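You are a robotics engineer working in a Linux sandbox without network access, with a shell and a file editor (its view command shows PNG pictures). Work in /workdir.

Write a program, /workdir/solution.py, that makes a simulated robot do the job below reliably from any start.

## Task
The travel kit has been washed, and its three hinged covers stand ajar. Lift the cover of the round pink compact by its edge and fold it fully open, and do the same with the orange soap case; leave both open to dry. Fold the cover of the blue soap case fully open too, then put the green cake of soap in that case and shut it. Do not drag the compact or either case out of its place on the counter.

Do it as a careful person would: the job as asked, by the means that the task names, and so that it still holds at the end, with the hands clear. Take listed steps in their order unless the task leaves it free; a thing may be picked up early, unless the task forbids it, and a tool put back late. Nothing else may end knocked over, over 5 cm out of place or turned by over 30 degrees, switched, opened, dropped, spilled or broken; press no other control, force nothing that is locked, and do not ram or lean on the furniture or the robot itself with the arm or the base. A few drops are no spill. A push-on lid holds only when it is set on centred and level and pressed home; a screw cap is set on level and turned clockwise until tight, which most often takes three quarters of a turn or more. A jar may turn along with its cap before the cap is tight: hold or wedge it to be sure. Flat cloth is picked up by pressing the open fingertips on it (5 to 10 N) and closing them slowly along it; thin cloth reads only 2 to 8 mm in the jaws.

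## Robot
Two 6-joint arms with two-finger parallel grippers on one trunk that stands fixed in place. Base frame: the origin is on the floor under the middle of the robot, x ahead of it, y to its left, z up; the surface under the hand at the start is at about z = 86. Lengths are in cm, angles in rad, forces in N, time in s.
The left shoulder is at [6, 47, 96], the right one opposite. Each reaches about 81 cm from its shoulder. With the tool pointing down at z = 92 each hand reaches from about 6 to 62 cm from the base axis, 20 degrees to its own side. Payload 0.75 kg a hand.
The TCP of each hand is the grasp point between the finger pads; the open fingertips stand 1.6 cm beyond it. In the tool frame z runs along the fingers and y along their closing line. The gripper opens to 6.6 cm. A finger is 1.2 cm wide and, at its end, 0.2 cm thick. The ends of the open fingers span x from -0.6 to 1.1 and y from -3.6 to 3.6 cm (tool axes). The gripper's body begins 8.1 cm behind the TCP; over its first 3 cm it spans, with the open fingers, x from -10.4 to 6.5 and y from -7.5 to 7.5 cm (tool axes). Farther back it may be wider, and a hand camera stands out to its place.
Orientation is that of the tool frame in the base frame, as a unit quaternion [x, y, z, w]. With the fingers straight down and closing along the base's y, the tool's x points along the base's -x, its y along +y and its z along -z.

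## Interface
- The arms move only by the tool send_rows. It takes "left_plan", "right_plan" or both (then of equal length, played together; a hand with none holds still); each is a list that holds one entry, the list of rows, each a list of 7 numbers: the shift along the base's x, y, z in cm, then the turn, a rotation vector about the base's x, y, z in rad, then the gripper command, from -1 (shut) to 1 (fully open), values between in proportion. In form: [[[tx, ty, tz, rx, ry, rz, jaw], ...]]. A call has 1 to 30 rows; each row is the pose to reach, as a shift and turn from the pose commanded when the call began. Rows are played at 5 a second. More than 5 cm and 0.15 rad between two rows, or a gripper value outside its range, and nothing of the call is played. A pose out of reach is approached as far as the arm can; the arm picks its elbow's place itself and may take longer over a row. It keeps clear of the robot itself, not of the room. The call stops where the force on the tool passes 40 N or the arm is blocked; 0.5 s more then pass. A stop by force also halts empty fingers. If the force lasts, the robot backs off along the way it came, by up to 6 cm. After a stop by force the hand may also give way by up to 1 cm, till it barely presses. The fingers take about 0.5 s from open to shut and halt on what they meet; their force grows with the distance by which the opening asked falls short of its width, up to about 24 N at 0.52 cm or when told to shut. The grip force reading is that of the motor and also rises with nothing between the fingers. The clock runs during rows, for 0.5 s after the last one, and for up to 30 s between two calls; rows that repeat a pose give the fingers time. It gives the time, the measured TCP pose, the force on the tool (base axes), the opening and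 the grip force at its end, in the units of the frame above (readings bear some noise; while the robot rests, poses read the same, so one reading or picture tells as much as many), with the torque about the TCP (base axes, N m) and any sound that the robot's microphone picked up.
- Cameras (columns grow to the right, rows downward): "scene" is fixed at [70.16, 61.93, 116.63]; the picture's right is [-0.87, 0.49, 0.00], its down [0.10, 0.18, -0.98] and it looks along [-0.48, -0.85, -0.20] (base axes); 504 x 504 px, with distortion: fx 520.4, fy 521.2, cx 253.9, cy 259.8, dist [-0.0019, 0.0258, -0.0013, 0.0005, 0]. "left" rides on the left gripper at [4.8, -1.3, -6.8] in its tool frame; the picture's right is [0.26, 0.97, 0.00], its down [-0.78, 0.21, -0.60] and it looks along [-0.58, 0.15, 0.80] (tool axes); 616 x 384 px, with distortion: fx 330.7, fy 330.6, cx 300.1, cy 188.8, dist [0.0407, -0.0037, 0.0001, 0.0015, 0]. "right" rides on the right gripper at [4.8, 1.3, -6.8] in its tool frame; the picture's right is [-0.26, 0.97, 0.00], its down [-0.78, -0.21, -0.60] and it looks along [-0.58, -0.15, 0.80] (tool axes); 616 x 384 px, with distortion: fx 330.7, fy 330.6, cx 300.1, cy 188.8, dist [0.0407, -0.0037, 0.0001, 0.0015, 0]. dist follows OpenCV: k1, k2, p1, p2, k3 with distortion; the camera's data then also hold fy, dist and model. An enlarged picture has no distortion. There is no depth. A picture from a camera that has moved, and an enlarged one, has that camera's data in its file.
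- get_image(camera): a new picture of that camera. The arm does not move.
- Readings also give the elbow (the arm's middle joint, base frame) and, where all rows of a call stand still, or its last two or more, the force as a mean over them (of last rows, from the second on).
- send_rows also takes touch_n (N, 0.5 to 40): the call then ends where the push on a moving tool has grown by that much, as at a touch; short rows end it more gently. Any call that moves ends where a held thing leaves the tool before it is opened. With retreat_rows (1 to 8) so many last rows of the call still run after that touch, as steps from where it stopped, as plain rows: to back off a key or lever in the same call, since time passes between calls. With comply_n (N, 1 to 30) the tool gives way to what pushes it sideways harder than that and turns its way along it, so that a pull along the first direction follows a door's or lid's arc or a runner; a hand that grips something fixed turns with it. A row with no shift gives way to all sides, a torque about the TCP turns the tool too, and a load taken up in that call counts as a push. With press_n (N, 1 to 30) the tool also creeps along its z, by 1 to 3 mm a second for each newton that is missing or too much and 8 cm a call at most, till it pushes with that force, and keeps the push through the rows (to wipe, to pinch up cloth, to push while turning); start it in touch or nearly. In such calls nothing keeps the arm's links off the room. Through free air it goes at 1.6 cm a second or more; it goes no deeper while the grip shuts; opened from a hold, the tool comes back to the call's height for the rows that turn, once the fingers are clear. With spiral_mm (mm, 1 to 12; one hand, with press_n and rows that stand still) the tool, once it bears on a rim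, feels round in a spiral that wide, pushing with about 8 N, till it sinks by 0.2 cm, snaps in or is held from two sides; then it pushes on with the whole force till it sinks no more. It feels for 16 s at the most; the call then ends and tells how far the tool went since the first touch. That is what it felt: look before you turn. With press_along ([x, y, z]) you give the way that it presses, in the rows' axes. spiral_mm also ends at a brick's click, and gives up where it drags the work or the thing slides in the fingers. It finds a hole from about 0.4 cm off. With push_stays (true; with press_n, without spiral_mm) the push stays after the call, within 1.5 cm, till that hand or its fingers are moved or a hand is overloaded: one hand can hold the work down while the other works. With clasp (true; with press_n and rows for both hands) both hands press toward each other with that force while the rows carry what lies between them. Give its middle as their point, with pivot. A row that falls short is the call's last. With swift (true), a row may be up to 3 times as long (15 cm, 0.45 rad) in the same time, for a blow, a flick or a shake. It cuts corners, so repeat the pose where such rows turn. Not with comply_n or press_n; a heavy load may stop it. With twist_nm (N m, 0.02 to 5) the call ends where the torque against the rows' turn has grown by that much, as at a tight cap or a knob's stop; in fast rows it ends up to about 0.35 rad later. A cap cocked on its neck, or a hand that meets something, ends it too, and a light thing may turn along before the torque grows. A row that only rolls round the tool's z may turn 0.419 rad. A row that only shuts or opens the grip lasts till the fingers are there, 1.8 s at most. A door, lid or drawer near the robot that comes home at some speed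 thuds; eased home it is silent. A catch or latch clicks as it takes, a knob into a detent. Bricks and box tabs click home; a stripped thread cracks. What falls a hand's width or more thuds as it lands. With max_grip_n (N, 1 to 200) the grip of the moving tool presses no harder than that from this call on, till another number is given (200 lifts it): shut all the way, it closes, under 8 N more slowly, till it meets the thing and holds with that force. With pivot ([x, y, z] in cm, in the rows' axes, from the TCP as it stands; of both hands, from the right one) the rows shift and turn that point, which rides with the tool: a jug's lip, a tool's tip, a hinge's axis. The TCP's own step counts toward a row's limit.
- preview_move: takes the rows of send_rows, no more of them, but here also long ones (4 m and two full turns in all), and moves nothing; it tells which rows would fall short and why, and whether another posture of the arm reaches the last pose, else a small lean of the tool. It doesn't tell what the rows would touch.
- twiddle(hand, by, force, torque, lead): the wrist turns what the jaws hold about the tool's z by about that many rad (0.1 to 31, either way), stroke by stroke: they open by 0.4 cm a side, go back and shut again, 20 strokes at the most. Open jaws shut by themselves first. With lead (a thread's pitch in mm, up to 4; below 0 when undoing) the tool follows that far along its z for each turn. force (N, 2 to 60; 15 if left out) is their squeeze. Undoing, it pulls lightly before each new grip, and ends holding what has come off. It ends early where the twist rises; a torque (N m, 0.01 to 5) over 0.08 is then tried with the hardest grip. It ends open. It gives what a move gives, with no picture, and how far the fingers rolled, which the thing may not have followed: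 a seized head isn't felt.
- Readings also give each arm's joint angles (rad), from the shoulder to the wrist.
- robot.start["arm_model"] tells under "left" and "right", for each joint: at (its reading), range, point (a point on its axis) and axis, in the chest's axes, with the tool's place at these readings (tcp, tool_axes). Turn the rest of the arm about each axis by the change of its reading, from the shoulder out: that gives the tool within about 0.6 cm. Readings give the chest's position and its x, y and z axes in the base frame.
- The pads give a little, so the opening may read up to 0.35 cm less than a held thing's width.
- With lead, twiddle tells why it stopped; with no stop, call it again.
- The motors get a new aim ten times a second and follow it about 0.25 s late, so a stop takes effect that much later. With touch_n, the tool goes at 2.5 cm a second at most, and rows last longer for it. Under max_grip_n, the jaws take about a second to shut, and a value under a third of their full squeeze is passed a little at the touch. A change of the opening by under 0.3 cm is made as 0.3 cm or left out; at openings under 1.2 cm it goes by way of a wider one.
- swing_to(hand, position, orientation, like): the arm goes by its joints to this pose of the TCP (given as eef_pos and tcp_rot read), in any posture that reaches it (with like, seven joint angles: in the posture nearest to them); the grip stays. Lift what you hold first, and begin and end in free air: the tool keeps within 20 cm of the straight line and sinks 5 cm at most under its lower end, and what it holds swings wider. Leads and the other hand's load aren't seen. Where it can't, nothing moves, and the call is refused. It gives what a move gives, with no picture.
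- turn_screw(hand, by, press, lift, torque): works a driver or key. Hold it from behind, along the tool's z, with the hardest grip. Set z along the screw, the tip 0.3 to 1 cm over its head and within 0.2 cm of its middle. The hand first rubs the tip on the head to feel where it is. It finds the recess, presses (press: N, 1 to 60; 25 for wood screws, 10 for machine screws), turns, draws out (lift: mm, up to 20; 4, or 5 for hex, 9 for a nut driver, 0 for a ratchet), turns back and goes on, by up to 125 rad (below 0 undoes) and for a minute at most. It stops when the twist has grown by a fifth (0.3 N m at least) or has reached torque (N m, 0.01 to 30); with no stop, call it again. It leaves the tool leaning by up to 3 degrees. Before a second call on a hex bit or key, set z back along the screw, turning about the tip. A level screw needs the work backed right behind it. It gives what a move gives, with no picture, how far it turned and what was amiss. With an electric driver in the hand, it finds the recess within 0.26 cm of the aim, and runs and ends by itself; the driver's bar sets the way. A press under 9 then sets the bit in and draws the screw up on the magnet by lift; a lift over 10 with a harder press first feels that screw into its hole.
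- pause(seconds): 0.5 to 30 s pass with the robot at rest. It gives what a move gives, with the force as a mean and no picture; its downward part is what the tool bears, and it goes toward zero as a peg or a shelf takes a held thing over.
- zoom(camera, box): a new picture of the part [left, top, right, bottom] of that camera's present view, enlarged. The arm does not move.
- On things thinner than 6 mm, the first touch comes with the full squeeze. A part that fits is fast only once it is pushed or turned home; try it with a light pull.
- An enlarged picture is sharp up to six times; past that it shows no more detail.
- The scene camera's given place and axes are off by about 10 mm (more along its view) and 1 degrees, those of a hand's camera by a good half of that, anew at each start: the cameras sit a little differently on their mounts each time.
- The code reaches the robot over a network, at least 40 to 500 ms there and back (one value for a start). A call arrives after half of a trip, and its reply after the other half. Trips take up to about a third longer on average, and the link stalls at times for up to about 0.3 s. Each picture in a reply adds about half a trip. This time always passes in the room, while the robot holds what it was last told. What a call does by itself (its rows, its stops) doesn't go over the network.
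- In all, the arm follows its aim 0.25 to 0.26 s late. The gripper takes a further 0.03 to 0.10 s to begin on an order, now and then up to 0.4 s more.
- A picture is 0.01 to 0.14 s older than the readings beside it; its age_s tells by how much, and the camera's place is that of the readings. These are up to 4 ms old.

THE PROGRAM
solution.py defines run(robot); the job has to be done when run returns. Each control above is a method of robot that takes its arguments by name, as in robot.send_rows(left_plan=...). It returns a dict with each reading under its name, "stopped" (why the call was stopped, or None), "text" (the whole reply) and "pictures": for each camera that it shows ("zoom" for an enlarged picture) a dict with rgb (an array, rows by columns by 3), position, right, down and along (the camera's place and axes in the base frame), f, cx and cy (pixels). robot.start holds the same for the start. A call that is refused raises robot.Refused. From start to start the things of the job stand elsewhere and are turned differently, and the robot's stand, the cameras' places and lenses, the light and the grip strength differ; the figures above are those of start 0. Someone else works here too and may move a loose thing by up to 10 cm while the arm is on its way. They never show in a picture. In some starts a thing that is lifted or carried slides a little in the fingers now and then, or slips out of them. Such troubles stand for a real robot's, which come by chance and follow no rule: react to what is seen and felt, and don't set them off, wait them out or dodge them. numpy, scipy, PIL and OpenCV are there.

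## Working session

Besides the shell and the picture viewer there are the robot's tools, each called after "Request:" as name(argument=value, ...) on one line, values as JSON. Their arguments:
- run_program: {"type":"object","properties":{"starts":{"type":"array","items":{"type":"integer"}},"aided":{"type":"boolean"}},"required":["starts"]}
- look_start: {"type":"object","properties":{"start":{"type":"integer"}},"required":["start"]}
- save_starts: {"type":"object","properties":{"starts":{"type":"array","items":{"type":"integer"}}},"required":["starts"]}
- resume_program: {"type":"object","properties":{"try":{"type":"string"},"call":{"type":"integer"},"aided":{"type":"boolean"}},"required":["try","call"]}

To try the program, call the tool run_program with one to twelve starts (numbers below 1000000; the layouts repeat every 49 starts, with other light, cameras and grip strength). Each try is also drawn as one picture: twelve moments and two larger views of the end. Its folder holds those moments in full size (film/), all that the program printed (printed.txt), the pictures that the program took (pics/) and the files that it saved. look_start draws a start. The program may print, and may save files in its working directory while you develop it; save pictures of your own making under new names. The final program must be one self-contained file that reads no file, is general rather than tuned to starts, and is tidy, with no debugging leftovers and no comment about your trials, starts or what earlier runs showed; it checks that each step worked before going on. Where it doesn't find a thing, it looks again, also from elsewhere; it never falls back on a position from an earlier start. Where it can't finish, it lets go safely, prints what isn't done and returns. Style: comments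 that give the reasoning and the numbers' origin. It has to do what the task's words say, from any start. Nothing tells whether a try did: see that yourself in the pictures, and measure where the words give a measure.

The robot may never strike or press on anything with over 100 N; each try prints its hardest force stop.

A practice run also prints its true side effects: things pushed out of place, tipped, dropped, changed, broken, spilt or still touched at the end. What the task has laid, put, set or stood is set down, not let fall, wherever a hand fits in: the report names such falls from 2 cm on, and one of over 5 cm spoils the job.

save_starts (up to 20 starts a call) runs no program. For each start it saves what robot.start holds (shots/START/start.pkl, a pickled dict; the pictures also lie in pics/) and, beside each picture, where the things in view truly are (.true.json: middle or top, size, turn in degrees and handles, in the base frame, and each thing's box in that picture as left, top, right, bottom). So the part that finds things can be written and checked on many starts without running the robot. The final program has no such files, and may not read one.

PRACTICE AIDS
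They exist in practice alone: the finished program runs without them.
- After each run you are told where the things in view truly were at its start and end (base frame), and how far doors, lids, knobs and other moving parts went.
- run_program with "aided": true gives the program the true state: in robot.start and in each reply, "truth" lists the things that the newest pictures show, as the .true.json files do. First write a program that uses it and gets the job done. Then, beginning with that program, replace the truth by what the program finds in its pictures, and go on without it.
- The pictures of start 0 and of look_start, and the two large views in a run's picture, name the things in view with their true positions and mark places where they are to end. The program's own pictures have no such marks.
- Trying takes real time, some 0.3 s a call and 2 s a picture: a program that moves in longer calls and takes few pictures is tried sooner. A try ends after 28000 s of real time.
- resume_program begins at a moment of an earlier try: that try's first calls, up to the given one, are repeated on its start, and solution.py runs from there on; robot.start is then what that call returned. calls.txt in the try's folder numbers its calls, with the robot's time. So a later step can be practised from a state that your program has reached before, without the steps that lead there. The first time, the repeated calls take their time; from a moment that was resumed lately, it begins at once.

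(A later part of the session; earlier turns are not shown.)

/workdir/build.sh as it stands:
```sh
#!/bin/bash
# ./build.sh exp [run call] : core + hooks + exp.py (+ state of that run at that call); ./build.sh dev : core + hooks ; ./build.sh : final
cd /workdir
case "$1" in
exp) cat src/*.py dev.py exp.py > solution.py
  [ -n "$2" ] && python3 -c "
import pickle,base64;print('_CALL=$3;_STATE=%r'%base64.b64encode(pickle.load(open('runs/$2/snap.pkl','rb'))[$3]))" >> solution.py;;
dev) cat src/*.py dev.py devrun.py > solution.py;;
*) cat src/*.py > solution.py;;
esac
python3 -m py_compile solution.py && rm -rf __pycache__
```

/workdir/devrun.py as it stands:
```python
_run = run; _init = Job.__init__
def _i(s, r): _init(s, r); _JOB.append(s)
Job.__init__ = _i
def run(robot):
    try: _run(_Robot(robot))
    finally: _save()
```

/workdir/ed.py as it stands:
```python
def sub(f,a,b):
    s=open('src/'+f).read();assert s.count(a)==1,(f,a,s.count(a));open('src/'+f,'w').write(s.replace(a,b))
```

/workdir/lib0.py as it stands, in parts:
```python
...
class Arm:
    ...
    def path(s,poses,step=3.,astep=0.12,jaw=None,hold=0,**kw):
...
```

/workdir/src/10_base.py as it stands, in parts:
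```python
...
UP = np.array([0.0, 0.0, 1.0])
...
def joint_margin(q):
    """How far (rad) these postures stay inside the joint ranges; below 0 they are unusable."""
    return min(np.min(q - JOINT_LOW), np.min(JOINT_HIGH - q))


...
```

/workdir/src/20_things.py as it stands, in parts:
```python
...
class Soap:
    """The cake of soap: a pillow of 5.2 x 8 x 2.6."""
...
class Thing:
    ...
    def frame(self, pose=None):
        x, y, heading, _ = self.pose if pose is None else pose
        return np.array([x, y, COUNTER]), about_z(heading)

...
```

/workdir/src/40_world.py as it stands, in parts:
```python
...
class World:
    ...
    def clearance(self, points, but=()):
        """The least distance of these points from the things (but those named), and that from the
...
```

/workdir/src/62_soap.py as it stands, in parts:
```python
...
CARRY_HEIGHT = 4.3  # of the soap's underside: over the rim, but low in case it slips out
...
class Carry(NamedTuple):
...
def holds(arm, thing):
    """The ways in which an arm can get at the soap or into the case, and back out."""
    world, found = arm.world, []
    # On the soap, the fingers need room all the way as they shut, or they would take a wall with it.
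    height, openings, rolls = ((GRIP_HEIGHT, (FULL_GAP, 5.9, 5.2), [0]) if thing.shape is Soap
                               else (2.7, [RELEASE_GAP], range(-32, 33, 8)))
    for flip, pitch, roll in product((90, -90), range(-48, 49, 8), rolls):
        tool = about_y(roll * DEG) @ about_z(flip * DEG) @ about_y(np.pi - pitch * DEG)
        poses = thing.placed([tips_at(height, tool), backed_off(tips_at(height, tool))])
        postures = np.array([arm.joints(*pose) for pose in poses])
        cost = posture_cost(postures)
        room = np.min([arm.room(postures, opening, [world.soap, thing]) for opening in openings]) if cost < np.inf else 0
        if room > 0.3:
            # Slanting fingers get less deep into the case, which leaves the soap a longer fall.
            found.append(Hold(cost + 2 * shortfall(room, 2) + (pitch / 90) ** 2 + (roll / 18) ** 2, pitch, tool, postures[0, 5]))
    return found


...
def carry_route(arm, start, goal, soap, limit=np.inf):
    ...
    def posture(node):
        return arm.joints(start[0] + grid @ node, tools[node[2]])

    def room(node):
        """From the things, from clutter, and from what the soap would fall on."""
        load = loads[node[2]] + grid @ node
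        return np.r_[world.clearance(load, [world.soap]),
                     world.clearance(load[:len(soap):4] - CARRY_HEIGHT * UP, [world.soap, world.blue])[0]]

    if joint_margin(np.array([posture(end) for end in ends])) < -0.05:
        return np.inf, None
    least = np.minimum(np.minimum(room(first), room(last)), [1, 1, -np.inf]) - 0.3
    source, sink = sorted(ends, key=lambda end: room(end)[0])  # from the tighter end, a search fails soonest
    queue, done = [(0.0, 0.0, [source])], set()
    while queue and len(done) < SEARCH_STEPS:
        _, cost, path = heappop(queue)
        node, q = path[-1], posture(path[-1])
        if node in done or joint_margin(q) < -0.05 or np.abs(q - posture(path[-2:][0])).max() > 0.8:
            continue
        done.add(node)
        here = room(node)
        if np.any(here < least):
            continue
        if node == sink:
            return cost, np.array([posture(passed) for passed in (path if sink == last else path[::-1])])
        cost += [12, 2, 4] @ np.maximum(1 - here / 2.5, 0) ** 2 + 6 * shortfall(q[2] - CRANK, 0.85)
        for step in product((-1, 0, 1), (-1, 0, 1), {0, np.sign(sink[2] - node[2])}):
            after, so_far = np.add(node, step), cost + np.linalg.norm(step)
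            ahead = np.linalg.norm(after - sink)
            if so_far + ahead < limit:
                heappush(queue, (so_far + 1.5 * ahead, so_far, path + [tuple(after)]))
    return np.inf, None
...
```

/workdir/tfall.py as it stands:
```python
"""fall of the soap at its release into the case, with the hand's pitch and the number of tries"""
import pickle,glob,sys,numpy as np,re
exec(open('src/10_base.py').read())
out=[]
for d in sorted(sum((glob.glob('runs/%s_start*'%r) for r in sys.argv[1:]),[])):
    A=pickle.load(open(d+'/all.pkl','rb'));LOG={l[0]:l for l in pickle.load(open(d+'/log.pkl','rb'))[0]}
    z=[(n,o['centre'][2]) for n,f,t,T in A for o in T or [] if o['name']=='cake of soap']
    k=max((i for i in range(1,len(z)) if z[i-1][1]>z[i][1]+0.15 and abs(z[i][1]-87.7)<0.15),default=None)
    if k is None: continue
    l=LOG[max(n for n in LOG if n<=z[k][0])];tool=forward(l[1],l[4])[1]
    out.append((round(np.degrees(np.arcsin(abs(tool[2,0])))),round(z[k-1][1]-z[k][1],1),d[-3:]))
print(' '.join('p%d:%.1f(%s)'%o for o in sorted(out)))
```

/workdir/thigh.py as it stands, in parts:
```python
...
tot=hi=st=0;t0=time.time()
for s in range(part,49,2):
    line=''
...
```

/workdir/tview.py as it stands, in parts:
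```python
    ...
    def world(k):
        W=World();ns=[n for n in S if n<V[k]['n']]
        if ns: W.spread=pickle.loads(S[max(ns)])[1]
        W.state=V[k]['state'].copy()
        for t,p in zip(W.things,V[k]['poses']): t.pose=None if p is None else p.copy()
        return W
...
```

```bash
cd /workdir && python - <<'E'
from ed import sub
sub('62_soap.py','''    world, found = arm.world, []
''','''    world, (origin, heading), found = arm.world, thing.frame(), []
    if thing.shape is Soap and world.clearance(Soap.base @ heading.T + origin + CARRY_HEIGHT * UP, [thing])[0] < 0:
        return []  # it would be lifted into a cover
''')
sub('62_soap.py','''    def room(node):
        """From the things, from clutter, and from what the soap would fall on."""
        load = loads[node[2]] + grid @ node
        return np.r_[world.clearance(load, [world.soap]),
                     world.clearance(load[:len(soap):4] - CARRY_HEIGHT * UP, [world.soap, world.blue])[0]]
''','''    def room(node, before):
        """From the things, from clutter, and from what the soap would fall on; here and half a step back."""
        load = np.vstack([loads[node[2]] + grid @ np.add(node, other) / 2 for other in (node, before)])
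        return np.r_[world.clearance(load, [world.soap]),
                     world.clearance(load[:len(soap):4] - CARRY_HEIGHT * UP, [world.soap, world.blue])[0]]
''')
sub('62_soap.py','''    least = np.minimum(np.minimum(room(first), room(last)), [1, 1, -np.inf]) - 0.3
    source, sink = sorted(ends, key=lambda end: room(end)[0])  # from the tighter end, a search fails soonest
''','''    least = np.min([room(first, first), room(last, last), [1, 1, -np.inf]], 0) - 0.3
    source, sink = sorted(ends, key=lambda end: room(end, end)[0])  # from the tighter end, a search fails soonest
''')
sub('62_soap.py','''        node, q = path[-1], posture(path[-1])
        if node in done or joint_margin(q) < -0.05 or np.abs(q - posture(path[-2:][0])).max() > 0.8:
            continue
        done.add(node)
        here = room(node)
        if np.any(here < least):
            continue
''','''        node, before, q = path[-1], path[-2:][0], posture(path[-1])
        if node in done or joint_margin(q) < -0.05 or np.abs(q - posture(before)).max() > 0.8:
            continue
        done.add(node)
        here = room(node, before)
        if np.any(here < least):
            continue
''')
E
sed -i "s/range(part,49,2)/range(part,49,2) if len(sys.argv)<5 else [int(a) for a in sys.argv[4:]][part::2]/" thigh.py
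nohup sh -c 'python thigh.py 0 6 10 > /tmp/h0.txt 2>&1' >/dev/null 2>&1 &
nohup sh -c 'python thigh.py 1 6 10 > /tmp/h1.txt 2>&1' >/dev/null 2>&1 &
sleep 570; cat /tmp/h0.txt /tmp/h1.txt
```

```text
L14  | rD c0.1 l38 | rS c0.1 l4, rD c0.3 l32 | rD c0.2 l63 | rD c0.1 l45 | rD c0.1 l39 | rD c0.1 l34
L22  | lD c0.6 l35 | lD c0.6 l35 | TIGHT 0.8/3.6/0.79 lD c0.7 l36 | lD c0.6 l37 | TIGHT 0.8/3.8/0.81 lD c0.7 l35 | lD c0.5 l21
L3  | rD c0.5 l22 | lS c0.1 l6, TIGHT 0.9/9.5/0.86 rD c0.5 l23 | rD c0.6 l23 | rD c0.5 l29 | rD c0.5 l22 | lS c1.0 l1, rD c0.8 l24
L9  | TIGHT 0.5/15.3/1.28 rD c1.3 l15 | rD c0.6 l20 | TIGHT 0.7/14.8/1.33 rD c1.0 l16 | TIGHT 0.9/10.6/1.27 rD c1.2 l24 | TIGHT 0.5/14.8/1.28 rD c2.2 l15 | rD c0.3 l24
L15  | lD c0.2 l86 (33s) | lD c0.7 l87 (30s) | lD c0.2 l85 (29s) | lD c0.3 l89 (35s) | lD c0.3 l86 (31s) | TIGHT 0.8/3.5/0.79 lD c0.3 l41 (25s)
```

```bash
sleep 575; cat /tmp/h0.txt /tmp/h1.txt | cut -c1-260 | tail -n +3 | grep -v "^L3 \|^L9 \|^L15"
```

```text
L28  | rS c1.4 l3 (29s), lD c1.1 l82 | nohold | rS c1.6 l3, lD c1.2 l82 | lS c0.5 l5, lD c1.3 l79 | rS c1.6 l3, lD c1.1 l80 | rS c0.7 l6, lD c1.2 l77
L38  | rD c0.4 l30 | TIGHT 1.0/6.8/0.79 rD c0.3 l33 | rD c0.3 l29 | rD c0.4 l33 | TIGHT 0.9/9.9/0.95 rD c0.4 l29 | rD c0.4 l23
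L48  | rS c0.3 l3, TIGHT 1.1/5.2/0.24 lD c3.0 l25 | rS c0.0 l3, TIGHT 1.2/6.3/0.35 lD c2.9 l31 | rS c0.1 l4, TIGHT 1.0/5.3/0.35 lD c2.7 l27 | TIGHT 0.7/4.8/0.35 lD c3.2 l32 | rS c0.8 l7, TIGHT 0.9/5.8/0.38 lD c2.7 l23 | rS c0.8 l3, TIGHT 0.9/5.6/0.33 lD c3.1 l
total 150 high 7 staged 18 1075s
L21  | lD c0.4 l77 | lD c1.2 l82 | lD c0.4 l77 | lD c0.5 l82 | lD c0.4 l79 | lD c0.3 l71
L33  | rD c0.7 l59 | rD c0.7 l55 | rD c0.9 l57 | rD c0.6 l62 | rD c0.6 l61 | rD c0.5 l60
L39  | rD c0.1 l60 | TIGHT 1.2/9.8/0.49 rD c0.2 l36 | rD c0.1 l59 | rD c0.2 l36 | rD c0.1 l42 | rD c0.1 l36
```

```bash
cd /workdir; sleep 120; tail -4 /tmp/h1.txt | cut -c1-260; pkill -f thigh.py; ./build.sh dev
```

```text
L39  | rD c0.1 l60 | TIGHT 1.2/9.8/0.49 rD c0.2 l36 | rD c0.1 l59 | rD c0.2 l36 | rD c0.1 l42 | rD c0.1 l36
L43  | lD c0.8 l26 | lD c0.9 l36 | lD c0.8 l26 | TIGHT 0.4/13.8/0.88 rS c1.4 l8 (41s), lD c0.9 l23 (30s) | TIGHT 0.9/4.8/0.70 lD c0.5 l25 | lD c0.6 l36
L47  | lD c0.9 l32 | TIGHT 0.8/7.6/0.88 lD c0.5 l26 | TIGHT 0.8/6.8/0.84 lD c1.4 l33 | rS c0.0 l9, lD c0.6 l33 | TIGHT 0.7/7.4/0.82 lD c0.8 l33 | lD c0.6 l31
total 144 high 11 staged 20 1231s
```

Request:
run_program(starts=[358,364,371,376,382,357], aided=true)

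```text
start 358: the program ran to its end; ended at 465 s after 193 calls; force stops 0; side effects: none; picture: runs/059_start358/film.png
truly, at the start (base frame, cm): compact lid middle [46.5, -4.0, 90.0], turned to 50.0 degrees (shut 0.0, open 125.0); soap case lid middle [56.2, 14.3, 91.5], turned to 29.8 degrees (shut 0.0, open 130.0); soap case lid middle [35.7, 29.0, 91.5], turned to 29.8 degrees (shut 0.0, open 130.0); cake of soap middle [33.2, 7.8, 87.3], turned 67.0 degrees; soap case middle [56.8, 14.6, 87.6], turned 113.0 degrees; soap case middle [35.0, 29.0, 87.6], turned -90.0 degrees; silver bangle middle [52.9, -67.0, 86.6], turned 0.0 degrees; press stud middle [51.5, 29.2, 86.7], turned -100.0 degrees; press stud middle [51.8, 31.8, 86.7], turned -88.0 degrees; press stud middle [51.6, 26.5, 86.7], turned -96.0 degrees; folded glasses middle [51.9, -51.0, 88.1], turned -85.0 degrees; press stud middle [54.1, 29.4, 86.7], turned -100.0 degrees; press stud middle [54.2, 31.9, 86.7], turned -99.0 degrees; stud tray middle [53.9, 28.0, 86.7], turned -90.0 degrees; press stud middle [54.1, 26.6, 86.7], turned -91.0 degrees; tailor chalk middle [49.9, 40.9, 86.3], turned 20.0 degrees
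truly, at the end (base frame, cm): compact lid middle [50.6, -4.0, 89.8], turned to 123.9 degrees (shut 0.0, open 125.0); soap case lid middle [56.5, 15.0, 89.8], turned to -0.0 degrees (shut 0.0, open 130.0); soap case lid middle [40.7, 29.2, 91.6], turned to 130.0 degrees (shut 0.0, open 130.0); cake of soap middle [56.4, 15.1, 87.7], turned 115.0 degrees; soap case middle [56.5, 15.0, 87.6], turned 115.0 degrees; soap case middle [34.7, 29.2, 87.6], turned -90.0 degrees; folded glasses middle [51.9, -51.0, 88.1], turned -85.0 degrees; tailor chalk middle [49.9, 40.9, 86.3], turned 20.0 degrees; measuring jug middle [54.9, -29.0, 93.2], turned -60.0 degrees; bobbin middle [58.9, 43.0, 86.6], turned 0.0 degrees; silver bangle middle [52.9, -67.0, 86.6], turned 0.0 degrees; stud tray middle [53.9, 28.0, 86.7], turned -90.0 degrees
truly, parts that move: compact lid turns from 0 (shut) to 125 (open) degrees: 50 at the start, 49.9 to 123.9 on the way, 123.9 at the end; soap case lid turns from 0 (shut) to 130 (open) degrees: 29.8 at the start, 29.8 to 29.8 on the way, 29.8 at the end; soap case lid turns from 0 (shut) to 130 (open) degrees: 29.8 at the start, 29.8 to 29.8 on the way, 29.8 at the end; cleaner start button slides from 0 (shut) to 3 (open) mm: -0 at the start, -0 to -0 on the way, -0 at the end; dispenser lever turns from 0 (shut) to 25 (open) degrees: -0 at the start, -0 to -0 on the way, -0 at the end; press lever turns from 0 (shut) to 38 (open) degrees: -0 at the start, -0 to -0 on the way, -0 at the end; platform top drawer slides from 0 (shut) to 346 (open) mm: 0 at the start, 0 to 0 on the way, 0 at the end; peg jaw turns from 0 (shut) to 22 (open) degrees: -0 at the start, -0 to -0 on the way, -0 at the end

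start 364: the program ran to its end; ended at 685 s after 267 calls; force stops 0; side effects: none; picture: runs/059_start364/film.png
truly, at the start (base frame, cm): compact lid middle [47.6, -15.0, 90.0], turned to 50.0 degrees (shut 0.0, open 125.0); soap case lid middle [51.1, 9.6, 91.5], turned to 29.8 degrees (shut 0.0, open 130.0); soap case lid middle [36.8, 18.0, 91.5], turned to 29.8 degrees (shut 0.0, open 130.0); cake of soap middle [32.9, -6.3, 87.3], turned 93.0 degrees; soap case middle [51.6, 10.0, 87.6], turned 129.0 degrees; soap case middle [36.1, 18.0, 87.6], turned -90.0 degrees; powder compact middle [46.1, -15.0, 86.5], turned -90.0 degrees; press stud middle [56.6, 26.5, 86.7], turned -96.0 degrees; press stud middle [56.5, 29.2, 86.7], turned -100.0 degrees; press stud middle [56.8, 31.8, 86.7], turned -88.0 degrees; press stud middle [59.1, 26.6, 86.7], turned -91.0 degrees; stud tray middle [58.9, 28.0, 86.7], turned -90.0 degrees; press stud middle [59.1, 29.4, 86.7], turned -100.0 degrees; press stud middle [59.2, 31.9, 86.7], turned -99.0 degrees; tailor chalk middle [54.9, 40.9, 86.3], turned 20.0 degrees; measuring jug middle [55.9, -40.0, 93.2], turned -60.0 degrees
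truly, at the end (base frame, cm): compact lid middle [51.8, -14.8, 89.8], turned to 125.0 degrees (shut 0.0, open 125.0); soap case lid middle [51.6, 10.5, 89.8], turned to -0.0 degrees (shut 0.0, open 130.0); soap case lid middle [41.7, 18.3, 91.6], turned to 130.0 degrees (shut 0.0, open 130.0); cake of soap middle [50.9, 10.7, 87.7], turned 123.0 degrees; soap case middle [51.6, 10.5, 87.6], turned 130.0 degrees; measuring jug middle [55.9, -40.0, 93.2], turned -60.0 degrees; folded glasses middle [53.0, -62.0, 88.1], turned -85.0 degrees; tailor chalk middle [54.9, 40.9, 86.3], turned 20.0 degrees; soap case middle [35.7, 18.3, 87.6], turned -90.0 degrees; press stud middle [56.8, 31.8, 86.7], turned -88.0 degrees; press stud middle [56.5, 29.2, 86.7], turned -100.0 degrees; press stud middle [56.6, 26.5, 86.7], turned -96.0 degrees
truly, parts that move: compact lid turns from 0 (shut) to 125 (open) degrees: 50 at the start, 49.9 to 125 on the way, 125 at the end; soap case lid turns from 0 (shut) to 130 (open) degrees: 29.8 at the start, 29.8 to 29.8 on the way, 29.8 at the end; soap case lid turns from 0 (shut) to 130 (open) degrees: 29.8 at the start, 29.8 to 29.8 on the way, 29.8 at the end; platform top drawer slides from 0 (shut) to 346 (open) mm: 0 at the start, 0 to 0 on the way, 0 at the end; platform third drawer slides from 0 (shut) to 346 (open) mm: 0 at the start, 0 to 0 on the way, 0 at the end; soap case lid turns from 0 (shut) to 130 (open) degrees: 29.8 at the start, 29.8 to 51.7 on the way, 51.7 at the end; soap case lid turns from 0 (shut) to 130 (open) degrees: 54.2 at the start, 54.2 to 61.6 on the way, 61.6 at the end; soap case lid turns from 0 (shut) to 130 (open) degrees: 61.6 at the start, 61.6 to 61.6 on the way, 61.6 at the end

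start 371: the program ran to its end; ended at 504 s after 222 calls; force stops 0; side effects: none; picture: runs/059_start371/film.png
truly, at the start (base frame, cm): compact lid middle [51.5, -15.1, 90.0], turned to 50.0 degrees (shut 0.0, open 125.0); soap case lid middle [53.3, 2.6, 91.5], turned to 29.8 degrees (shut 0.0, open 130.0); soap case lid middle [40.7, 17.9, 91.5], turned to 29.8 degrees (shut 0.0, open 130.0); cake of soap middle [40.7, 1.0, 87.3], turned -115.0 degrees; soap case middle [54.0, 2.6, 87.6], turned 93.0 degrees; soap case middle [40.0, 17.9, 87.6], turned -90.0 degrees; folded glasses middle [56.9, -62.1, 88.1], turned -85.0 degrees; silver bangle middle [57.9, -78.1, 86.6], turned 0.0 degrees; press stud middle [56.6, 16.5, 86.7], turned -96.0 degrees; press stud middle [56.5, 19.2, 86.7], turned -100.0 degrees; press stud middle [56.8, 21.8, 86.7], turned -88.0 degrees; press stud middle [59.1, 16.6, 86.7], turned -91.0 degrees; stud tray middle [58.9, 18.0, 86.7], turned -90.0 degrees; press stud middle [59.1, 19.4, 86.7], turned -100.0 degrees; press stud middle [59.2, 21.9, 86.7], turned -99.0 degrees; tailor chalk middle [54.9, 30.9, 86.3], turned 20.0 degrees
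truly, at the end (base frame, cm): compact lid middle [55.7, -14.7, 89.8], turned to 125.0 degrees (shut 0.0, open 125.0); soap case lid middle [53.5, 2.4, 89.8], turned to -0.0 degrees (shut 0.0, open 130.0); soap case lid middle [45.7, 18.1, 91.6], turned to 130.0 degrees (shut 0.0, open 130.0); cake of soap middle [53.8, 2.1, 87.7], turned 88.0 degrees; soap case middle [53.5, 2.4, 87.6], turned 90.0 degrees; thread spool middle [55.9, 39.0, 88.6], turned 0.0 degrees; measuring jug middle [59.9, -40.2, 93.2], turned -60.0 degrees; folded glasses middle [56.9, -62.1, 88.1], turned -85.0 degrees; soap case middle [39.7, 18.1, 87.6], turned -90.0 degrees; tailor chalk middle [54.9, 30.9, 86.3], turned 20.0 degrees
truly, parts that move: compact lid turns from 0 (shut) to 125 (open) degrees: 50 at the start, 49.9 to 125 on the way, 125 at the end; soap case lid turns from 0 (shut) to 130 (open) degrees: 29.8 at the start, 29.8 to 29.8 on the way, 29.8 at the end; soap case lid turns from 0 (shut) to 130 (open) degrees: 29.8 at the start, 29.8 to 29.8 on the way, 29.8 at the end; platform top drawer slides from 0 (shut) to 346 (open) mm: 0 at the start, 0 to 0 on the way, 0 at the end; peg jaw turns from 0 (shut) to 22 (open) degrees: -0 at the start, -0 to -0 on the way, -0 at the end; press lever turns from 0 (shut) to 38 (open) degrees: -0 at the start, -0 to -0 on the way, -0 at the end; platform third drawer slides from 0 (shut) to 346 (open) mm: 0 at the start, 0 to 0 on the way, 0 at the end; soap case lid turns from 0 (shut) to 130 (open) degrees: 29.8 at the start, 29.8 to 29.8 on the way, 29.8 at the end

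start 376: the program ran to its end; ended at 473 s after 202 calls; force stops 0; side effects: none; picture: runs/059_start376/film.png
truly, at the start (base frame, cm): compact lid middle [51.0, -20.0, 90.0], turned to 50.0 degrees (shut 0.0, open 125.0); soap case lid middle [56.3, -8.4, 91.5], turned to 29.8 degrees (shut 0.0, open 130.0); soap case lid middle [40.2, 13.0, 91.5], turned to 29.8 degrees (shut 0.0, open 130.0); cake of soap middle [31.5, -13.2, 87.3], turned -12.0 degrees; soap case middle [57.0, -8.6, 87.6], turned 72.0 degrees; soap case middle [39.5, 13.0, 87.6], turned -90.0 degrees; folded glasses middle [56.4, -67.0, 88.1], turned -85.0 degrees; silver bangle middle [57.4, -83.0, 86.6], turned 0.0 degrees; press stud middle [51.6, 21.5, 86.7], turned -96.0 degrees; press stud middle [51.5, 24.2, 86.7], turned -100.0 degrees; press stud middle [54.1, 21.6, 86.7], turned -91.0 degrees; stud tray middle [53.9, 23.0, 86.7], turned -90.0 degrees; press stud middle [51.8, 26.8, 86.7], turned -88.0 degrees; press stud middle [54.1, 24.4, 86.7], turned -100.0 degrees; press stud middle [54.2, 26.9, 86.7], turned -99.0 degrees; press lever middle [67.7, 14.0, 114.3], turned to -0.0 degrees (shut 0.0, open 38.0)
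truly, at the end (base frame, cm): compact lid middle [54.4, -19.9, 89.8], turned to 125.0 degrees (shut 0.0, open 125.0); soap case lid middle [55.7, -9.1, 89.8], turned to -0.0 degrees (shut 0.0, open 130.0); soap case lid middle [45.1, 13.2, 91.6], turned to 130.0 degrees (shut 0.0, open 130.0); cake of soap middle [55.7, -9.0, 87.7], turned 65.0 degrees; soap case middle [55.7, -9.1, 87.6], turned 66.0 degrees; measuring jug middle [59.4, -45.0, 93.2], turned -60.0 degrees; press stud middle [51.8, 26.8, 86.7], turned -88.0 degrees; press stud middle [51.5, 24.2, 86.7], turned -100.0 degrees; folded glasses middle [56.4, -67.0, 88.1], turned -85.0 degrees; press stud middle [54.2, 26.9, 86.7], turned -99.0 degrees; powder compact middle [48.6, -20.2, 86.5], turned -87.0 degrees; press stud middle [54.1, 24.4, 86.7], turned -100.0 degrees; press stud middle [51.6, 21.5, 86.7], turned -96.0 degrees
truly, parts that move: compact lid turns from 0 (shut) to 125 (open) degrees: 50 at the start, 49.9 to 125 on the way, 125 at the end; soap case lid turns from 0 (shut) to 130 (open) degrees: 29.8 at the start, 29.8 to 29.8 on the way, 29.8 at the end; soap case lid turns from 0 (shut) to 130 (open) degrees: 29.8 at the start, 29.8 to 29.8 on the way, 29.8 at the end; press lever turns from 0 (shut) to 38 (open) degrees: -0 at the start, -0 to -0 on the way, -0 at the end; peg jaw turns from 0 (shut) to 22 (open) degrees: -0 at the start, -0 to -0 on the way, -0 at the end; peg jaw turns from 0 (shut) to 22 (open) degrees: -0 at the start, -0 to -0 on the way, -0 at the end; peg jaw turns from 0 (shut) to 22 (open) degrees: -0 at the start, -0 to -0 on the way, -0 at the end; peg jaw turns from 0 (shut) to 22 (open) degrees: -0 at the start, -0 to -0 on the way, -0 at the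 end

start 382: the program ran to its end; ended at 444 s after 190 calls; force stops 0; side effects: none; picture: runs/059_start382/film.png
truly, at the start (base frame, cm): compact lid middle [39.9, -20.0, 90.0], turned to 50.0 degrees (shut 0.0, open 125.0); soap case lid middle [41.9, -9.3, 91.5], turned to 29.8 degrees (shut 0.0, open 130.0); soap case lid middle [29.1, 13.0, 91.5], turned to 29.8 degrees (shut 0.0, open 130.0); cake of soap middle [22.9, -15.8, 87.3], turned 67.0 degrees; soap case middle [42.6, -9.3, 87.6], turned 94.0 degrees; soap case middle [28.4, 13.0, 87.6], turned -90.0 degrees; powder compact middle [38.4, -20.0, 86.5], turned -90.0 degrees; press stud middle [51.6, 21.5, 86.7], turned -96.0 degrees; press stud middle [51.5, 24.2, 86.7], turned -100.0 degrees; press stud middle [54.1, 21.6, 86.7], turned -91.0 degrees; measuring jug middle [48.2, -45.0, 93.2], turned -60.0 degrees; stud tray middle [53.9, 23.0, 86.7], turned -90.0 degrees; press stud middle [54.1, 24.4, 86.7], turned -100.0 degrees; dosing cup middle [58.3, -29.0, 89.0], turned 0.0 degrees
truly, at the end (base frame, cm): compact lid middle [44.1, -19.7, 89.8], turned to 125.0 degrees (shut 0.0, open 125.0); soap case lid middle [42.8, -8.7, 89.8], turned to -0.0 degrees (shut 0.0, open 130.0); soap case lid middle [34.3, 12.9, 91.6], turned to 130.0 degrees (shut 0.0, open 130.0); cake of soap middle [42.8, -8.9, 87.7], turned 93.0 degrees; soap case middle [42.7, -8.7, 87.6], turned 93.0 degrees; measuring jug middle [48.2, -45.0, 93.2], turned -60.0 degrees; folded glasses middle [45.3, -67.0, 88.1], turned -85.0 degrees; powder compact middle [38.4, -19.9, 86.5], turned -87.0 degrees; press stud middle [51.5, 24.2, 86.7], turned -100.0 degrees; dosing cup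 middle [58.3, -29.0, 89.0], turned 0.0 degrees; soap case middle [28.3, 12.9, 87.6], turned -90.0 degrees; press stud middle [54.1, 24.4, 86.7], turned -100.0 degrees
truly, parts that move: compact lid turns from 0 (shut) to 125 (open) degrees: 50 at the start, 49.9 to 125 on the way, 125 at the end; soap case lid turns from 0 (shut) to 130 (open) degrees: 29.8 at the start, 29.8 to 29.8 on the way, 29.8 at the end; soap case lid turns from 0 (shut) to 130 (open) degrees: 29.8 at the start, 29.8 to 53.8 on the way, 53.8 at the end; platform top drawer slides from 0 (shut) to 346 (open) mm: 0 at the start, 0 to 0 on the way, 0 at the end; soap case lid turns from 0 (shut) to 130 (open) degrees: 57.6 at the start, 57.6 to 61.6 on the way, 61.6 at the end; soap case lid turns from 0 (shut) to 130 (open) degrees: 61.6 at the start, 61.6 to 61.6 on the way, 61.6 at the end; soap case lid turns from 0 (shut) to 130 (open) degrees: 85.8 at the start, 85.8 to 130 on the way, 130 at the end; soap case lid turns from 0 (shut) to 130 (open) degrees: 130 at the start, 130 to 130 on the way, 130 at the end

start 357: the program ran to its end; ended at 459 s after 209 calls; force stops 0; side effects: none; picture: runs/059_start357/film.png
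truly, at the start (base frame, cm): compact lid middle [35.3, -20.0, 90.0], turned to 50.0 degrees (shut 0.0, open 125.0); soap case lid middle [41.4, -7.3, 91.5], turned to 29.8 degrees (shut 0.0, open 130.0); soap case lid middle [24.5, 13.0, 91.5], turned to 29.8 degrees (shut 0.0, open 130.0); cake of soap middle [26.2, -14.0, 87.3], turned -90.0 degrees; soap case middle [42.1, -7.1, 87.6], turned 104.0 degrees; powder compact middle [33.8, -20.0, 86.5], turned -90.0 degrees; soap case middle [23.8, 13.0, 87.6], turned -90.0 degrees; dosing cup middle [53.7, -29.0, 89.0], turned 0.0 degrees; measuring jug middle [43.7, -45.0, 93.2], turned -60.0 degrees; press stud middle [51.6, 21.5, 86.7], turned -96.0 degrees; press stud middle [51.5, 24.2, 86.7], turned -100.0 degrees; press stud middle [54.1, 21.6, 86.7], turned -91.0 degrees; stud tray middle [53.9, 23.0, 86.7], turned -90.0 degrees; press stud middle [51.8, 26.8, 86.7], turned -88.0 degrees; platform top drawer middle [44.2, -25.0, 70.6], slid to 0.0 (shut 0.0, open 34.6); press stud middle [54.1, 24.4, 86.7], turned -100.0 degrees
truly, at the end (base frame, cm): compact lid middle [39.6, -19.8, 89.8], turned to 125.0 degrees (shut 0.0, open 125.0); soap case lid middle [41.5, -6.5, 89.8], turned to -0.0 degrees (shut 0.0, open 130.0); soap case lid middle [29.8, 12.9, 91.6], turned to 130.0 degrees (shut 0.0, open 130.0); cake of soap middle [41.7, -6.5, 87.7], turned -72.0 degrees; soap case middle [41.5, -6.5, 87.6], turned 109.0 degrees; measuring jug middle [43.7, -45.0, 93.2], turned -60.0 degrees; thread spool middle [50.9, 44.0, 88.6], turned 0.0 degrees; thimble middle [48.9, 50.0, 87.1], turned 0.0 degrees; folded glasses middle [40.7, -67.0, 88.1], turned -85.0 degrees; tailor chalk middle [49.9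, 35.9, 86.3], turned 20.0 degrees; leather tab middle [51.9, 60.0, 86.2], turned -86.0 degrees; powder compact middle [33.9, -20.0, 86.5], turned -88.0 degrees; thread spool middle [58.9, 45.0, 88.6], turned 0.0 degrees; dosing cup middle [53.7, -29.0, 89.0], turned 0.0 degrees; bobbin middle [58.9, 38.0, 86.6], turned 0.0 degrees; press stud middle [51.5, 24.2, 86.7], turned -100.0 degrees
truly, parts that move: compact lid turns from 0 (shut) to 125 (open) degrees: 50 at the start, 49.9 to 125 on the way, 125 at the end; soap case lid turns from 0 (shut) to 130 (open) degrees: 29.8 at the start, 29.8 to 29.8 on the way, 29.8 at the end; soap case lid turns from 0 (shut) to 130 (open) degrees: 29.8 at the start, 29.8 to 29.8 on the way, 29.8 at the end; platform top drawer slides from 0 (shut) to 346 (open) mm: 0 at the start, 0 to 0 on the way, 0 at the end; press lever turns from 0 (shut) to 38 (open) degrees: -0 at the start, -0 to -0 on the way, -0 at the end; soap case lid turns from 0 (shut) to 130 (open) degrees: 49.6 at the start, 49.6 to 64.9 on the way, 64.9 at the end; soap case lid turns from 0 (shut) to 130 (open) degrees: 92.5 at the start, 92.5 to 116.5 on the way, 116.5 at the end; soap case lid turns from 0 (shut) to 130 (open) degrees: 130 at the start, 130 to 130 on the way, 130 at the end
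```

```bash
cd /workdir; for s in 358 364 371 376 382 357; do echo "== $s"; awk '/plan soap/{p=1} /soap in case True/{p=0} p' runs/059_start$s/dev.log | grep -v " view \| entry " | cut -c1-130 | awk '{print}' | head -$([ $s = 364 ] && echo 60 || echo 9); done; python tfall.py 059
```

```text
== 358
plan soap left cost 0.25 direct
#122 e[ 1 -1  0] gap 6.6/6.6 F[-14   6  -1] g0 33.2 7.8 87.3 67 0 0 | 56.4 15 87.6 115 0 130 |
#124 e[-1  2 -4] gap 6.6/6.6 F[-2  1 -8] g0 33.2 7.8 87.3 67 0 0 | 56.4 15 87.6 115 0 130 |
#126 e[ 1  0 -1] gap 6.6/6.6 F[ 4 -5  6] g0 33.2 7.8 87.3 67 0 0 | 56.4 15 87.6 115 0 130 |
#128 e[ 1 -1  2] gap 6.6/6.6 F[ 4 -2  7] g0 33.2 7.8 87.3 67 0 0 | 56.4 15 87.6 115 0 130 |
#129 e[0 1 1] gap 6.6/6.6 F[ 4 -2  7] g0 33.2 7.8 87.3 67 0 0 | 56.4 15 87.6 115 0 130 |
#131 e[ 0  1 -3] gap 5.1/0.0 F[ -1   1 -10] g13 33.1 7.9 91.3 67 1 0 | 56.4 15 87.6 115 0 130 |
#135 e[ 0  0 -3] gap 5.1/0.0 F[22 -9 -1] g13 56.4 15 91.5 115 0 0 | 56.4 15 87.6 115 0 130 |
 #136 in hand 26 q 0.92 seen 0.73 [ 0.09 -0.04 -0.06] [ 0.18 -0.62 -0.12]
== 364
plan soap left cost 0.41 direct
#122 e[-2  2 -2] gap 6.6/6.6 F[ 2 -2  8] g0 32.9 -6.3 87.3 93 0 0 | 51.7 10.3 87.6 130 0 130 |
#124 e[-5  1  3] gap 6.6/6.6 F[ 11 -16   3] g0 32.9 -6.3 87.3 93 0 0 | 51.7 10.3 87.6 130 0 130 |
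#126 e[ 0  2 -2] gap 6.6/6.6 F[-9 18 -2] g0 32.4 -15 87.3 93 0 0 | 51.7 10.3 87.6 130 0 130 |
#128 e[2 0 1] gap 6.6/6.6 F[ 11 -17   0] g0 32.4 -15 87.3 93 0 0 | 51.7 10.3 87.6 130 0 130 |
#130 e[ 1  1 -3] gap 6.6/6.6 F[ 1  0 -9] g0 32.4 -15 87.3 93 0 0 | 51.7 10.3 87.6 130 0 130 |
#132 e[ 0  1 -2] gap 6.6/6.6 F[-6 21 -9] g0 32.4 -15 87.3 93 0 0 | 51.7 10.3 87.6 130 0 130 |
#134 e[-1  1  0] gap 6.6/6.6 F[ 11 -18   7] g0 32.4 -15 87.3 93 0 0 | 51.7 10.3 87.6 130 0 130 |
#136 e[1 2 1] gap 6.6/6.6 F[ 2 -2  7] g0 32.4 -15 87.3 93 0 0 | 51.7 10.3 87.6 130 0 130 |
plan soap right cost 0.00 [ 34. -12.]
#138 e[2 0 2] gap 6.6/6.6 F[11 -1  7] g0 32.4 -15 87.3 93 0 0 | 51.7 10.3 87.6 130 0 130 |
#139 e[-3 -1  0] gap 6.6/6.6 F[1 0 4] g0 32.4 -15 87.3 93 0 0 | 51.7 10.3 87.6 130 0 130 |
#141 e[-2  1 -1] gap 6.6/6.6 F[1 0 5] g0 32.4 -15 87.3 93 0 0 | 51.7 10.3 87.6 130 0 130 |
#143 e[ 0  1 -1] gap 6.6/6.6 F[2 4 6] g0 32.4 -15 87.3 93 0 0 | 51.7 10.3 87.6 130 0 130 |
#144 e[ 0 -1  1] gap 6.6/6.6 F[2 2 6] g0 32.4 -15 87.3 93 0 0 | 51.7 10.3 87.6 130 0 130 |
#146 e[ 0 -1  1] gap 5.1/0.0 F[ -2   0 -10] g14 32.2 -15 91.7 93 0 0 | 51.7 10.3 87.6 130 0 130 |
#147 e[ 0  3 -2] gap 5.1/0.0 F[-11 -14  -4] g14 33.6 -11.2 91.4 120 0 0 | 51.7 10.3 87.6 130 0 130 |
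 #148 in hand 32 q 0.86 seen 0.62 [-0.19  0.1   0.02] [1.01 0.46 0.01]
#149 e[0 1 0] gap 5.1/0.0 F[2 4 5] g14 33.8 -11.5 88.4 120 0 0 | 51.7 10.3 87.6 130 0 130 |
#150 e[-1  0 -1] gap 5.1/0.0 F[2 3 6] g14 33.8 -11.6 87.3 120 0 0 | 51.7 10.3 87.6 130 0 130 |
#152 e[0 0 1] gap 6.6/6.6 F[ 1 -1 -8] g0 33.8 -11.6 87.3 120 0 0 | 51.7 10.3 87.6 130 0 130 |
#153 e[0 3 0] gap 6.6/6.6 F[  0  -1 -10] g0 33.8 -11.6 87.3 120 0 0 | 51.7 10.3 87.6 130 0 130 |
#155 e[ 0  1 -1] gap 6.6/6.6 F[1 1 8] g0 33.8 -11.6 87.3 120 0 0 | 51.7 10.3 87.6 130 0 130 |
#157 e[1 1 1] gap 6.6/6.6 F[ -9 -15 -11] g0 33.8 -11.6 87.3 120 0 0 | 51.7 10.3 87.6 130 0 130 |
plan soap left cost 0.82 direct
#159 e[-2  0  1] gap 6.6/6.6 F[10  2  8] g0 33.8 -11.6 87.3 120 0 0 | 51.7 10.3 87.6 130 0 130 |
#160 e[-3  0 -1] gap 6.6/6.6 F[-14  10  -4] g0 33.8 -11.6 87.3 120 0 0 | 51.7 10.3 87.6 130 0 130 |
#162 e[-2  2  1] gap 6.6/6.6 F[-10  24 -10] g0 33.8 -11.6 87.3 120 0 0 | 51.7 10.3 87.6 130 0 130 |
#164 e[-1  0 -2] gap 6.6/6.6 F[ 2 -5  7] g0 33.8 -11.6 87.3 120 0 0 | 51.7 10.3 87.6 130 0 130 |
#166 e[-2  1 -3] gap 6.6/6.6 F[-9 19  0] g0 33.8 -11.6 87.3 120 0 0 | 51.7 10.3 87.6 130 0 130 |
#167 e[ 2 -2  4] gap 6.6/6.6 F[-1  2 -9] g0 33.8 -11.6 87.3 120 0 0 | 51.7 10.3 87.6 130 0 130 |
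#168 e[ 2 -1  4] gap 6.6/6.6 F[ 11 -22  -1] g0 33.8 -11.6 87.3 120 0 0 | 51.7 10.3 87.6 130 0 130 |
#169 e[0 1 0] gap 6.6/6.6 F[-10  21   1] g0 33.8 -11.6 87.3 120 0 0 | 51.7 10.3 87.6 130 0 130 |
#171 e[ 0  1 -1] gap 5.1/0.0 F[-1  2 -9] g14 33.8 -11.4 91.5 120 0 0 | 51.7 10.3 87.6 130 0 130 |
  #172 STOP stopped in row 10 (left hand): the held thing left the tool; the commanded pose is now the measured one
blocked stopped in row 10 (left hand): the held thing left the tool; the commanded pose is now the measured one
#172 e[0 0 0] gap 0.8/0.0 F[ 4 -6  3] g0 31.4 -4.2 87.3 116 0 0 | 51.7 10.3 87.6 130 0 130 |
#174 e[-2  0  2] gap 6.5/6.6 F[  8 -17  -2] g0 31.4 -4.2 87.3 116 0 0 | 51.7 10.3 87.6 130 0 130 |
#176 e[ 0 -1 -2] gap 6.5/6.6 F[-15  11  -6] g0 31.4 -4.2 87.3 116 0 0 | 51.7 10.3 87.6 130 0 130 |
soap in case False
#178 e[0 0 1] gap 6.5/6.6 F[ 2 -1 -8] g0 31.4 -4.2 87.3 116 0 0 | 51.7 10.3 87.6 130 0 130 |
#180 e[ 1  2 -2] gap 6.5/6.6 F[-5 20 -8] g0 31.4 -4.2 87.3 116 0 0 | 51.7 10.3 87.6 130 0 130 |
#182 e[ 0  1 -1] gap 6.5/6.6 F[ 10 -19   9] g0 31.4 -4.2 87.3 116 0 0 | 51.7 10.3 87.6 130 0 130 |
plan soap left cost 0.27 direct
#184 e[ 0 -1 -1] gap 6.5/6.6 F[-1  0  5] g0 31.4 -4.2 87.3 116 0 0 | 51.7 10.3 87.6 130 0 130 |
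#186 e[ 0 -1 -2] gap 6.5/6.6 F[  8 -14   2] g0 31.4 -4.2 87.3 116 0 0 | 51.7 10.3 87.6 130 0 130 |
#188 e[ 1 -3 -1] gap 6.5/6.6 F[-10  18  -2] g0 31.4 -4.2 87.3 116 0 0 | 51.7 10.3 87.6 130 0 130 |
#190 e[ 0 -1 -1] gap 6.5/6.6 F[ 0 -1  5] g0 31.4 -4.2 87.3 116 0 0 | 51.7 10.3 87.6 130 0 130 |
#191 e[ 1 -1  1] gap 6.5/6.6 F[-7 12  2] g0 31.4 -4.2 87.3 116 0 0 | 51.7 10.3 87.6 130 0 130 |
#193 e[ 0  0 -3] gap 5.1/0.0 F[-1  3 -9] g14 31.4 -3.9 91.2 116 1 0 | 51.7 10.3 87.6 130 0 130 |
  #195 STOP stopped in row 15 (left hand): the held thing left the tool; the commanded pose is now the measured one
blocked stopped in row 15 (left hand): the held thing left the tool; the commanded pose is now the measured one
#195 e[0 0 0] gap 1.4/0.0 F[ 4 -3  1] g0 29.1 29.7 87.3 99 0 0 | 51.7 10.3 87.6 130 0 130 |
#197 e[-3  1 -3] gap 6.6/6.6 F[ 0 -2 -9] g0 29.1 29.7 87.3 99 0 0 | 51.7 10.3 87.6 130 0 130 |
#199 e[ 2 -2  2] gap 6.6/6.6 F[-15  12  -6] g0 29.1 29.7 87.3 99 0 0 | 51.7 10.3 87.6 130 0 130 |
soap in case False
#201 e[1 3 0] gap 6.6/6.6 F[ 9 -7  8] g0 29.1 29.7 87.3 99 0 0 | 51.7 10.3 87.6 130 0 130 |
#203 e[-2  0  0] gap 6.6/6.6 F[0 0 6] g0 29.1 29.7 87.3 99 0 0 | 51.7 10.3 87.6 130 0 130 |
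#205 e[ 2 -1  0] gap 6.6/6.6 F[10 -7  5] g0 29.1 29.7 87.3 99 0 0 | 51.7 10.3 87.6 130 0 130 |
plan soap left cost 0.29 direct
== 371
plan soap right cost 1.83 [38.  0.]
#124 e[ 0 -2  1] gap 6.6/6.6 F[11 14  2] g0 40.7 1 87.3 -115 0 0 | 53.8 2.3 87.6 90 0 130 |
#126 e[1 1 1] gap 6.6/6.6 F[2 2 5] g0 40.7 1 87.3 -115 0 0 | 53.8 2.3 87.6 90 0 130 |
#128 e[1 0 1] gap 6.6/6.6 F[ -9 -11   3] g0 40.7 1 87.3 -115 0 0 | 53.8 2.3 87.6 90 0 130 |
#129 e[0 0 1] gap 6.6/6.6 F[ -8 -13   3] g0 40.7 1 87.3 -115 0 0 | 53.8 2.3 87.6 90 0 130 |
#131 e[-2  0 -5] gap 5.1/0.0 F[ 0  0 -9] g13 40.4 0.9 90.9 -115 1 0 | 53.8 2.3 87.6 90 0 130 |
#133 e[-2  0 -3] gap 5.0/0.0 F[ -5 -18  -2] g16 37.9 0.3 90.7 180 3 0 | 53.8 2.3 87.6 90 0 130 |
 #134 in hand 25 q 0.68 seen 0.80 [0.4  0.01 0.34] [0.49 3.51 0.44]
#135 e[-2  1 -2] gap 5.0/0.0 F[1 3 5] g16 37.9 0.4 88.2 -180 3 0 | 53.8 2.3 87.6 90 0 130 |
== 376
plan soap right cost 0.36 direct
#133 e[ 2  0 -1] gap 6.5/6.6 F[6 4 7] g0 31.5 -13.2 87.3 -12 0 0 | 56.1 -9.1 87.6 66 0 130 |
#136 e[-3  1  2] gap 6.5/6.6 F[ 4  8 -2] g0 31.5 -13.2 87.3 -12 0 0 | 56.1 -9.1 87.6 66 0 130 |
#138 e[-1  2  1] gap 6.5/6.6 F[0 4 6] g0 31.5 -13.2 87.3 -12 0 0 | 56.1 -9.1 87.6 66 0 130 |
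#140 e[-1  2 -1] gap 6.5/6.6 F[0 4 6] g0 31.5 -13.2 87.3 -12 0 0 | 56.1 -9.1 87.6 66 0 130 |
#141 e[-1  1  0] gap 6.5/6.6 F[0 4 6] g0 31.5 -13.2 87.3 -12 0 0 | 56.1 -9.1 87.6 66 0 130 |
#143 e[-3  0 -2] gap 5.1/0.0 F[  0  -2 -10] g14 31.3 -13.4 91.4 -12 0 0 | 56.1 -9.1 87.6 66 0 130 |
#146 e[ 0 -1 -2] gap 5.1/0.0 F[21 12 -3] g14 56 -9.2 91.9 65 8 0 | 56.1 -9.1 87.6 66 0 130 |
 #147 in hand 29 q 0.78 seen 0.57 [0.02 0.06 0.06] [ 0.84 -3.35 -1.91]
== 382
plan soap right cost 0.09 direct
#124 e[ 0 -1 -1] gap 6.6/6.6 F[11 -1  8] g0 22.9 -15.8 87.3 67 0 0 | 42.7 -8.7 87.6 93 0 130 |
#126 e[0 1 2] gap 6.6/6.6 F[-10  -8  -1] g0 22.9 -15.8 87.3 67 0 0 | 42.7 -8.7 87.6 93 0 130 |
#128 e[ 1  0 -1] gap 6.6/6.6 F[8 9 4] g0 22.9 -15.8 87.3 67 0 0 | 42.7 -8.7 87.6 93 0 130 |
#130 e[0 0 0] gap 6.6/6.6 F[-6 -8  0] g0 22.9 -15.8 87.3 67 0 0 | 42.7 -8.7 87.6 93 0 130 |
#132 e[0 1 1] gap 6.6/6.6 F[1 2 7] g0 22.9 -15.8 87.3 67 0 0 | 42.7 -8.7 87.6 93 0 130 |
#133 e[0 0 0] gap 6.6/6.6 F[1 2 8] g0 22.9 -15.8 87.3 67 0 0 | 42.7 -8.7 87.6 93 0 130 |
#135 e[-1  1 -1] gap 5.1/0.0 F[  2   1 -10] g13 22.8 -15.7 91.6 67 0 0 | 42.7 -8.7 87.6 93 0 130 |
#137 e[-1 -1  0] gap 5.1/0.0 F[15 15 -4] g13 42.5 -8.6 91.8 92 1 0 | 42.7 -8.7 87.6 93 0 130 |
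== 357
plan soap right cost 0.12 direct
#135 e[ 2  0 -1] gap 6.6/6.6 F[11 -1  7] g0 26.2 -14 87.3 -90 0 0 | 41.3 -6.6 87.6 109 0 130 |
#137 e[ 1 -1 -1] gap 6.6/6.6 F[-15 -12  -3] g0 26.2 -14 87.3 -90 0 0 | 41.3 -6.6 87.6 109 0 130 |
#139 e[-1  1  1] gap 6.6/6.6 F[ 9 11  4] g0 26.2 -14 87.3 -90 0 0 | 41.3 -6.6 87.6 109 0 130 |
#141 e[ 1 -2 -2] gap 6.6/6.6 F[1 2 6] g0 26.2 -14 87.3 -90 0 0 | 41.3 -6.6 87.6 109 0 130 |
#143 e[-1  0  0] gap 6.6/6.6 F[2 1 6] g0 26.2 -14 87.3 -90 0 0 | 41.3 -6.6 87.6 109 0 130 |
#144 e[0 0 0] gap 6.6/6.6 F[1 2 7] g0 26.2 -14 87.3 -90 0 0 | 41.3 -6.6 87.6 109 0 130 |
#146 e[0 1 0] gap 5.1/0.0 F[  1   0 -11] g13 26.2 -13.9 91.7 -91 0 0 | 41.3 -6.6 87.6 109 0 130 |
#148 e[-1 -1  0] gap 5.1/0.0 F[17 16  0] g13 41.4 -6.6 91.8 -72 0 0 | 41.3 -6.6 87.6 109 0 130 |
p14:1.2(364) p16:1.3(382) p17:1.2(357) p21:1.1(358) p36:1.5(376) p37:1.4(371)
```

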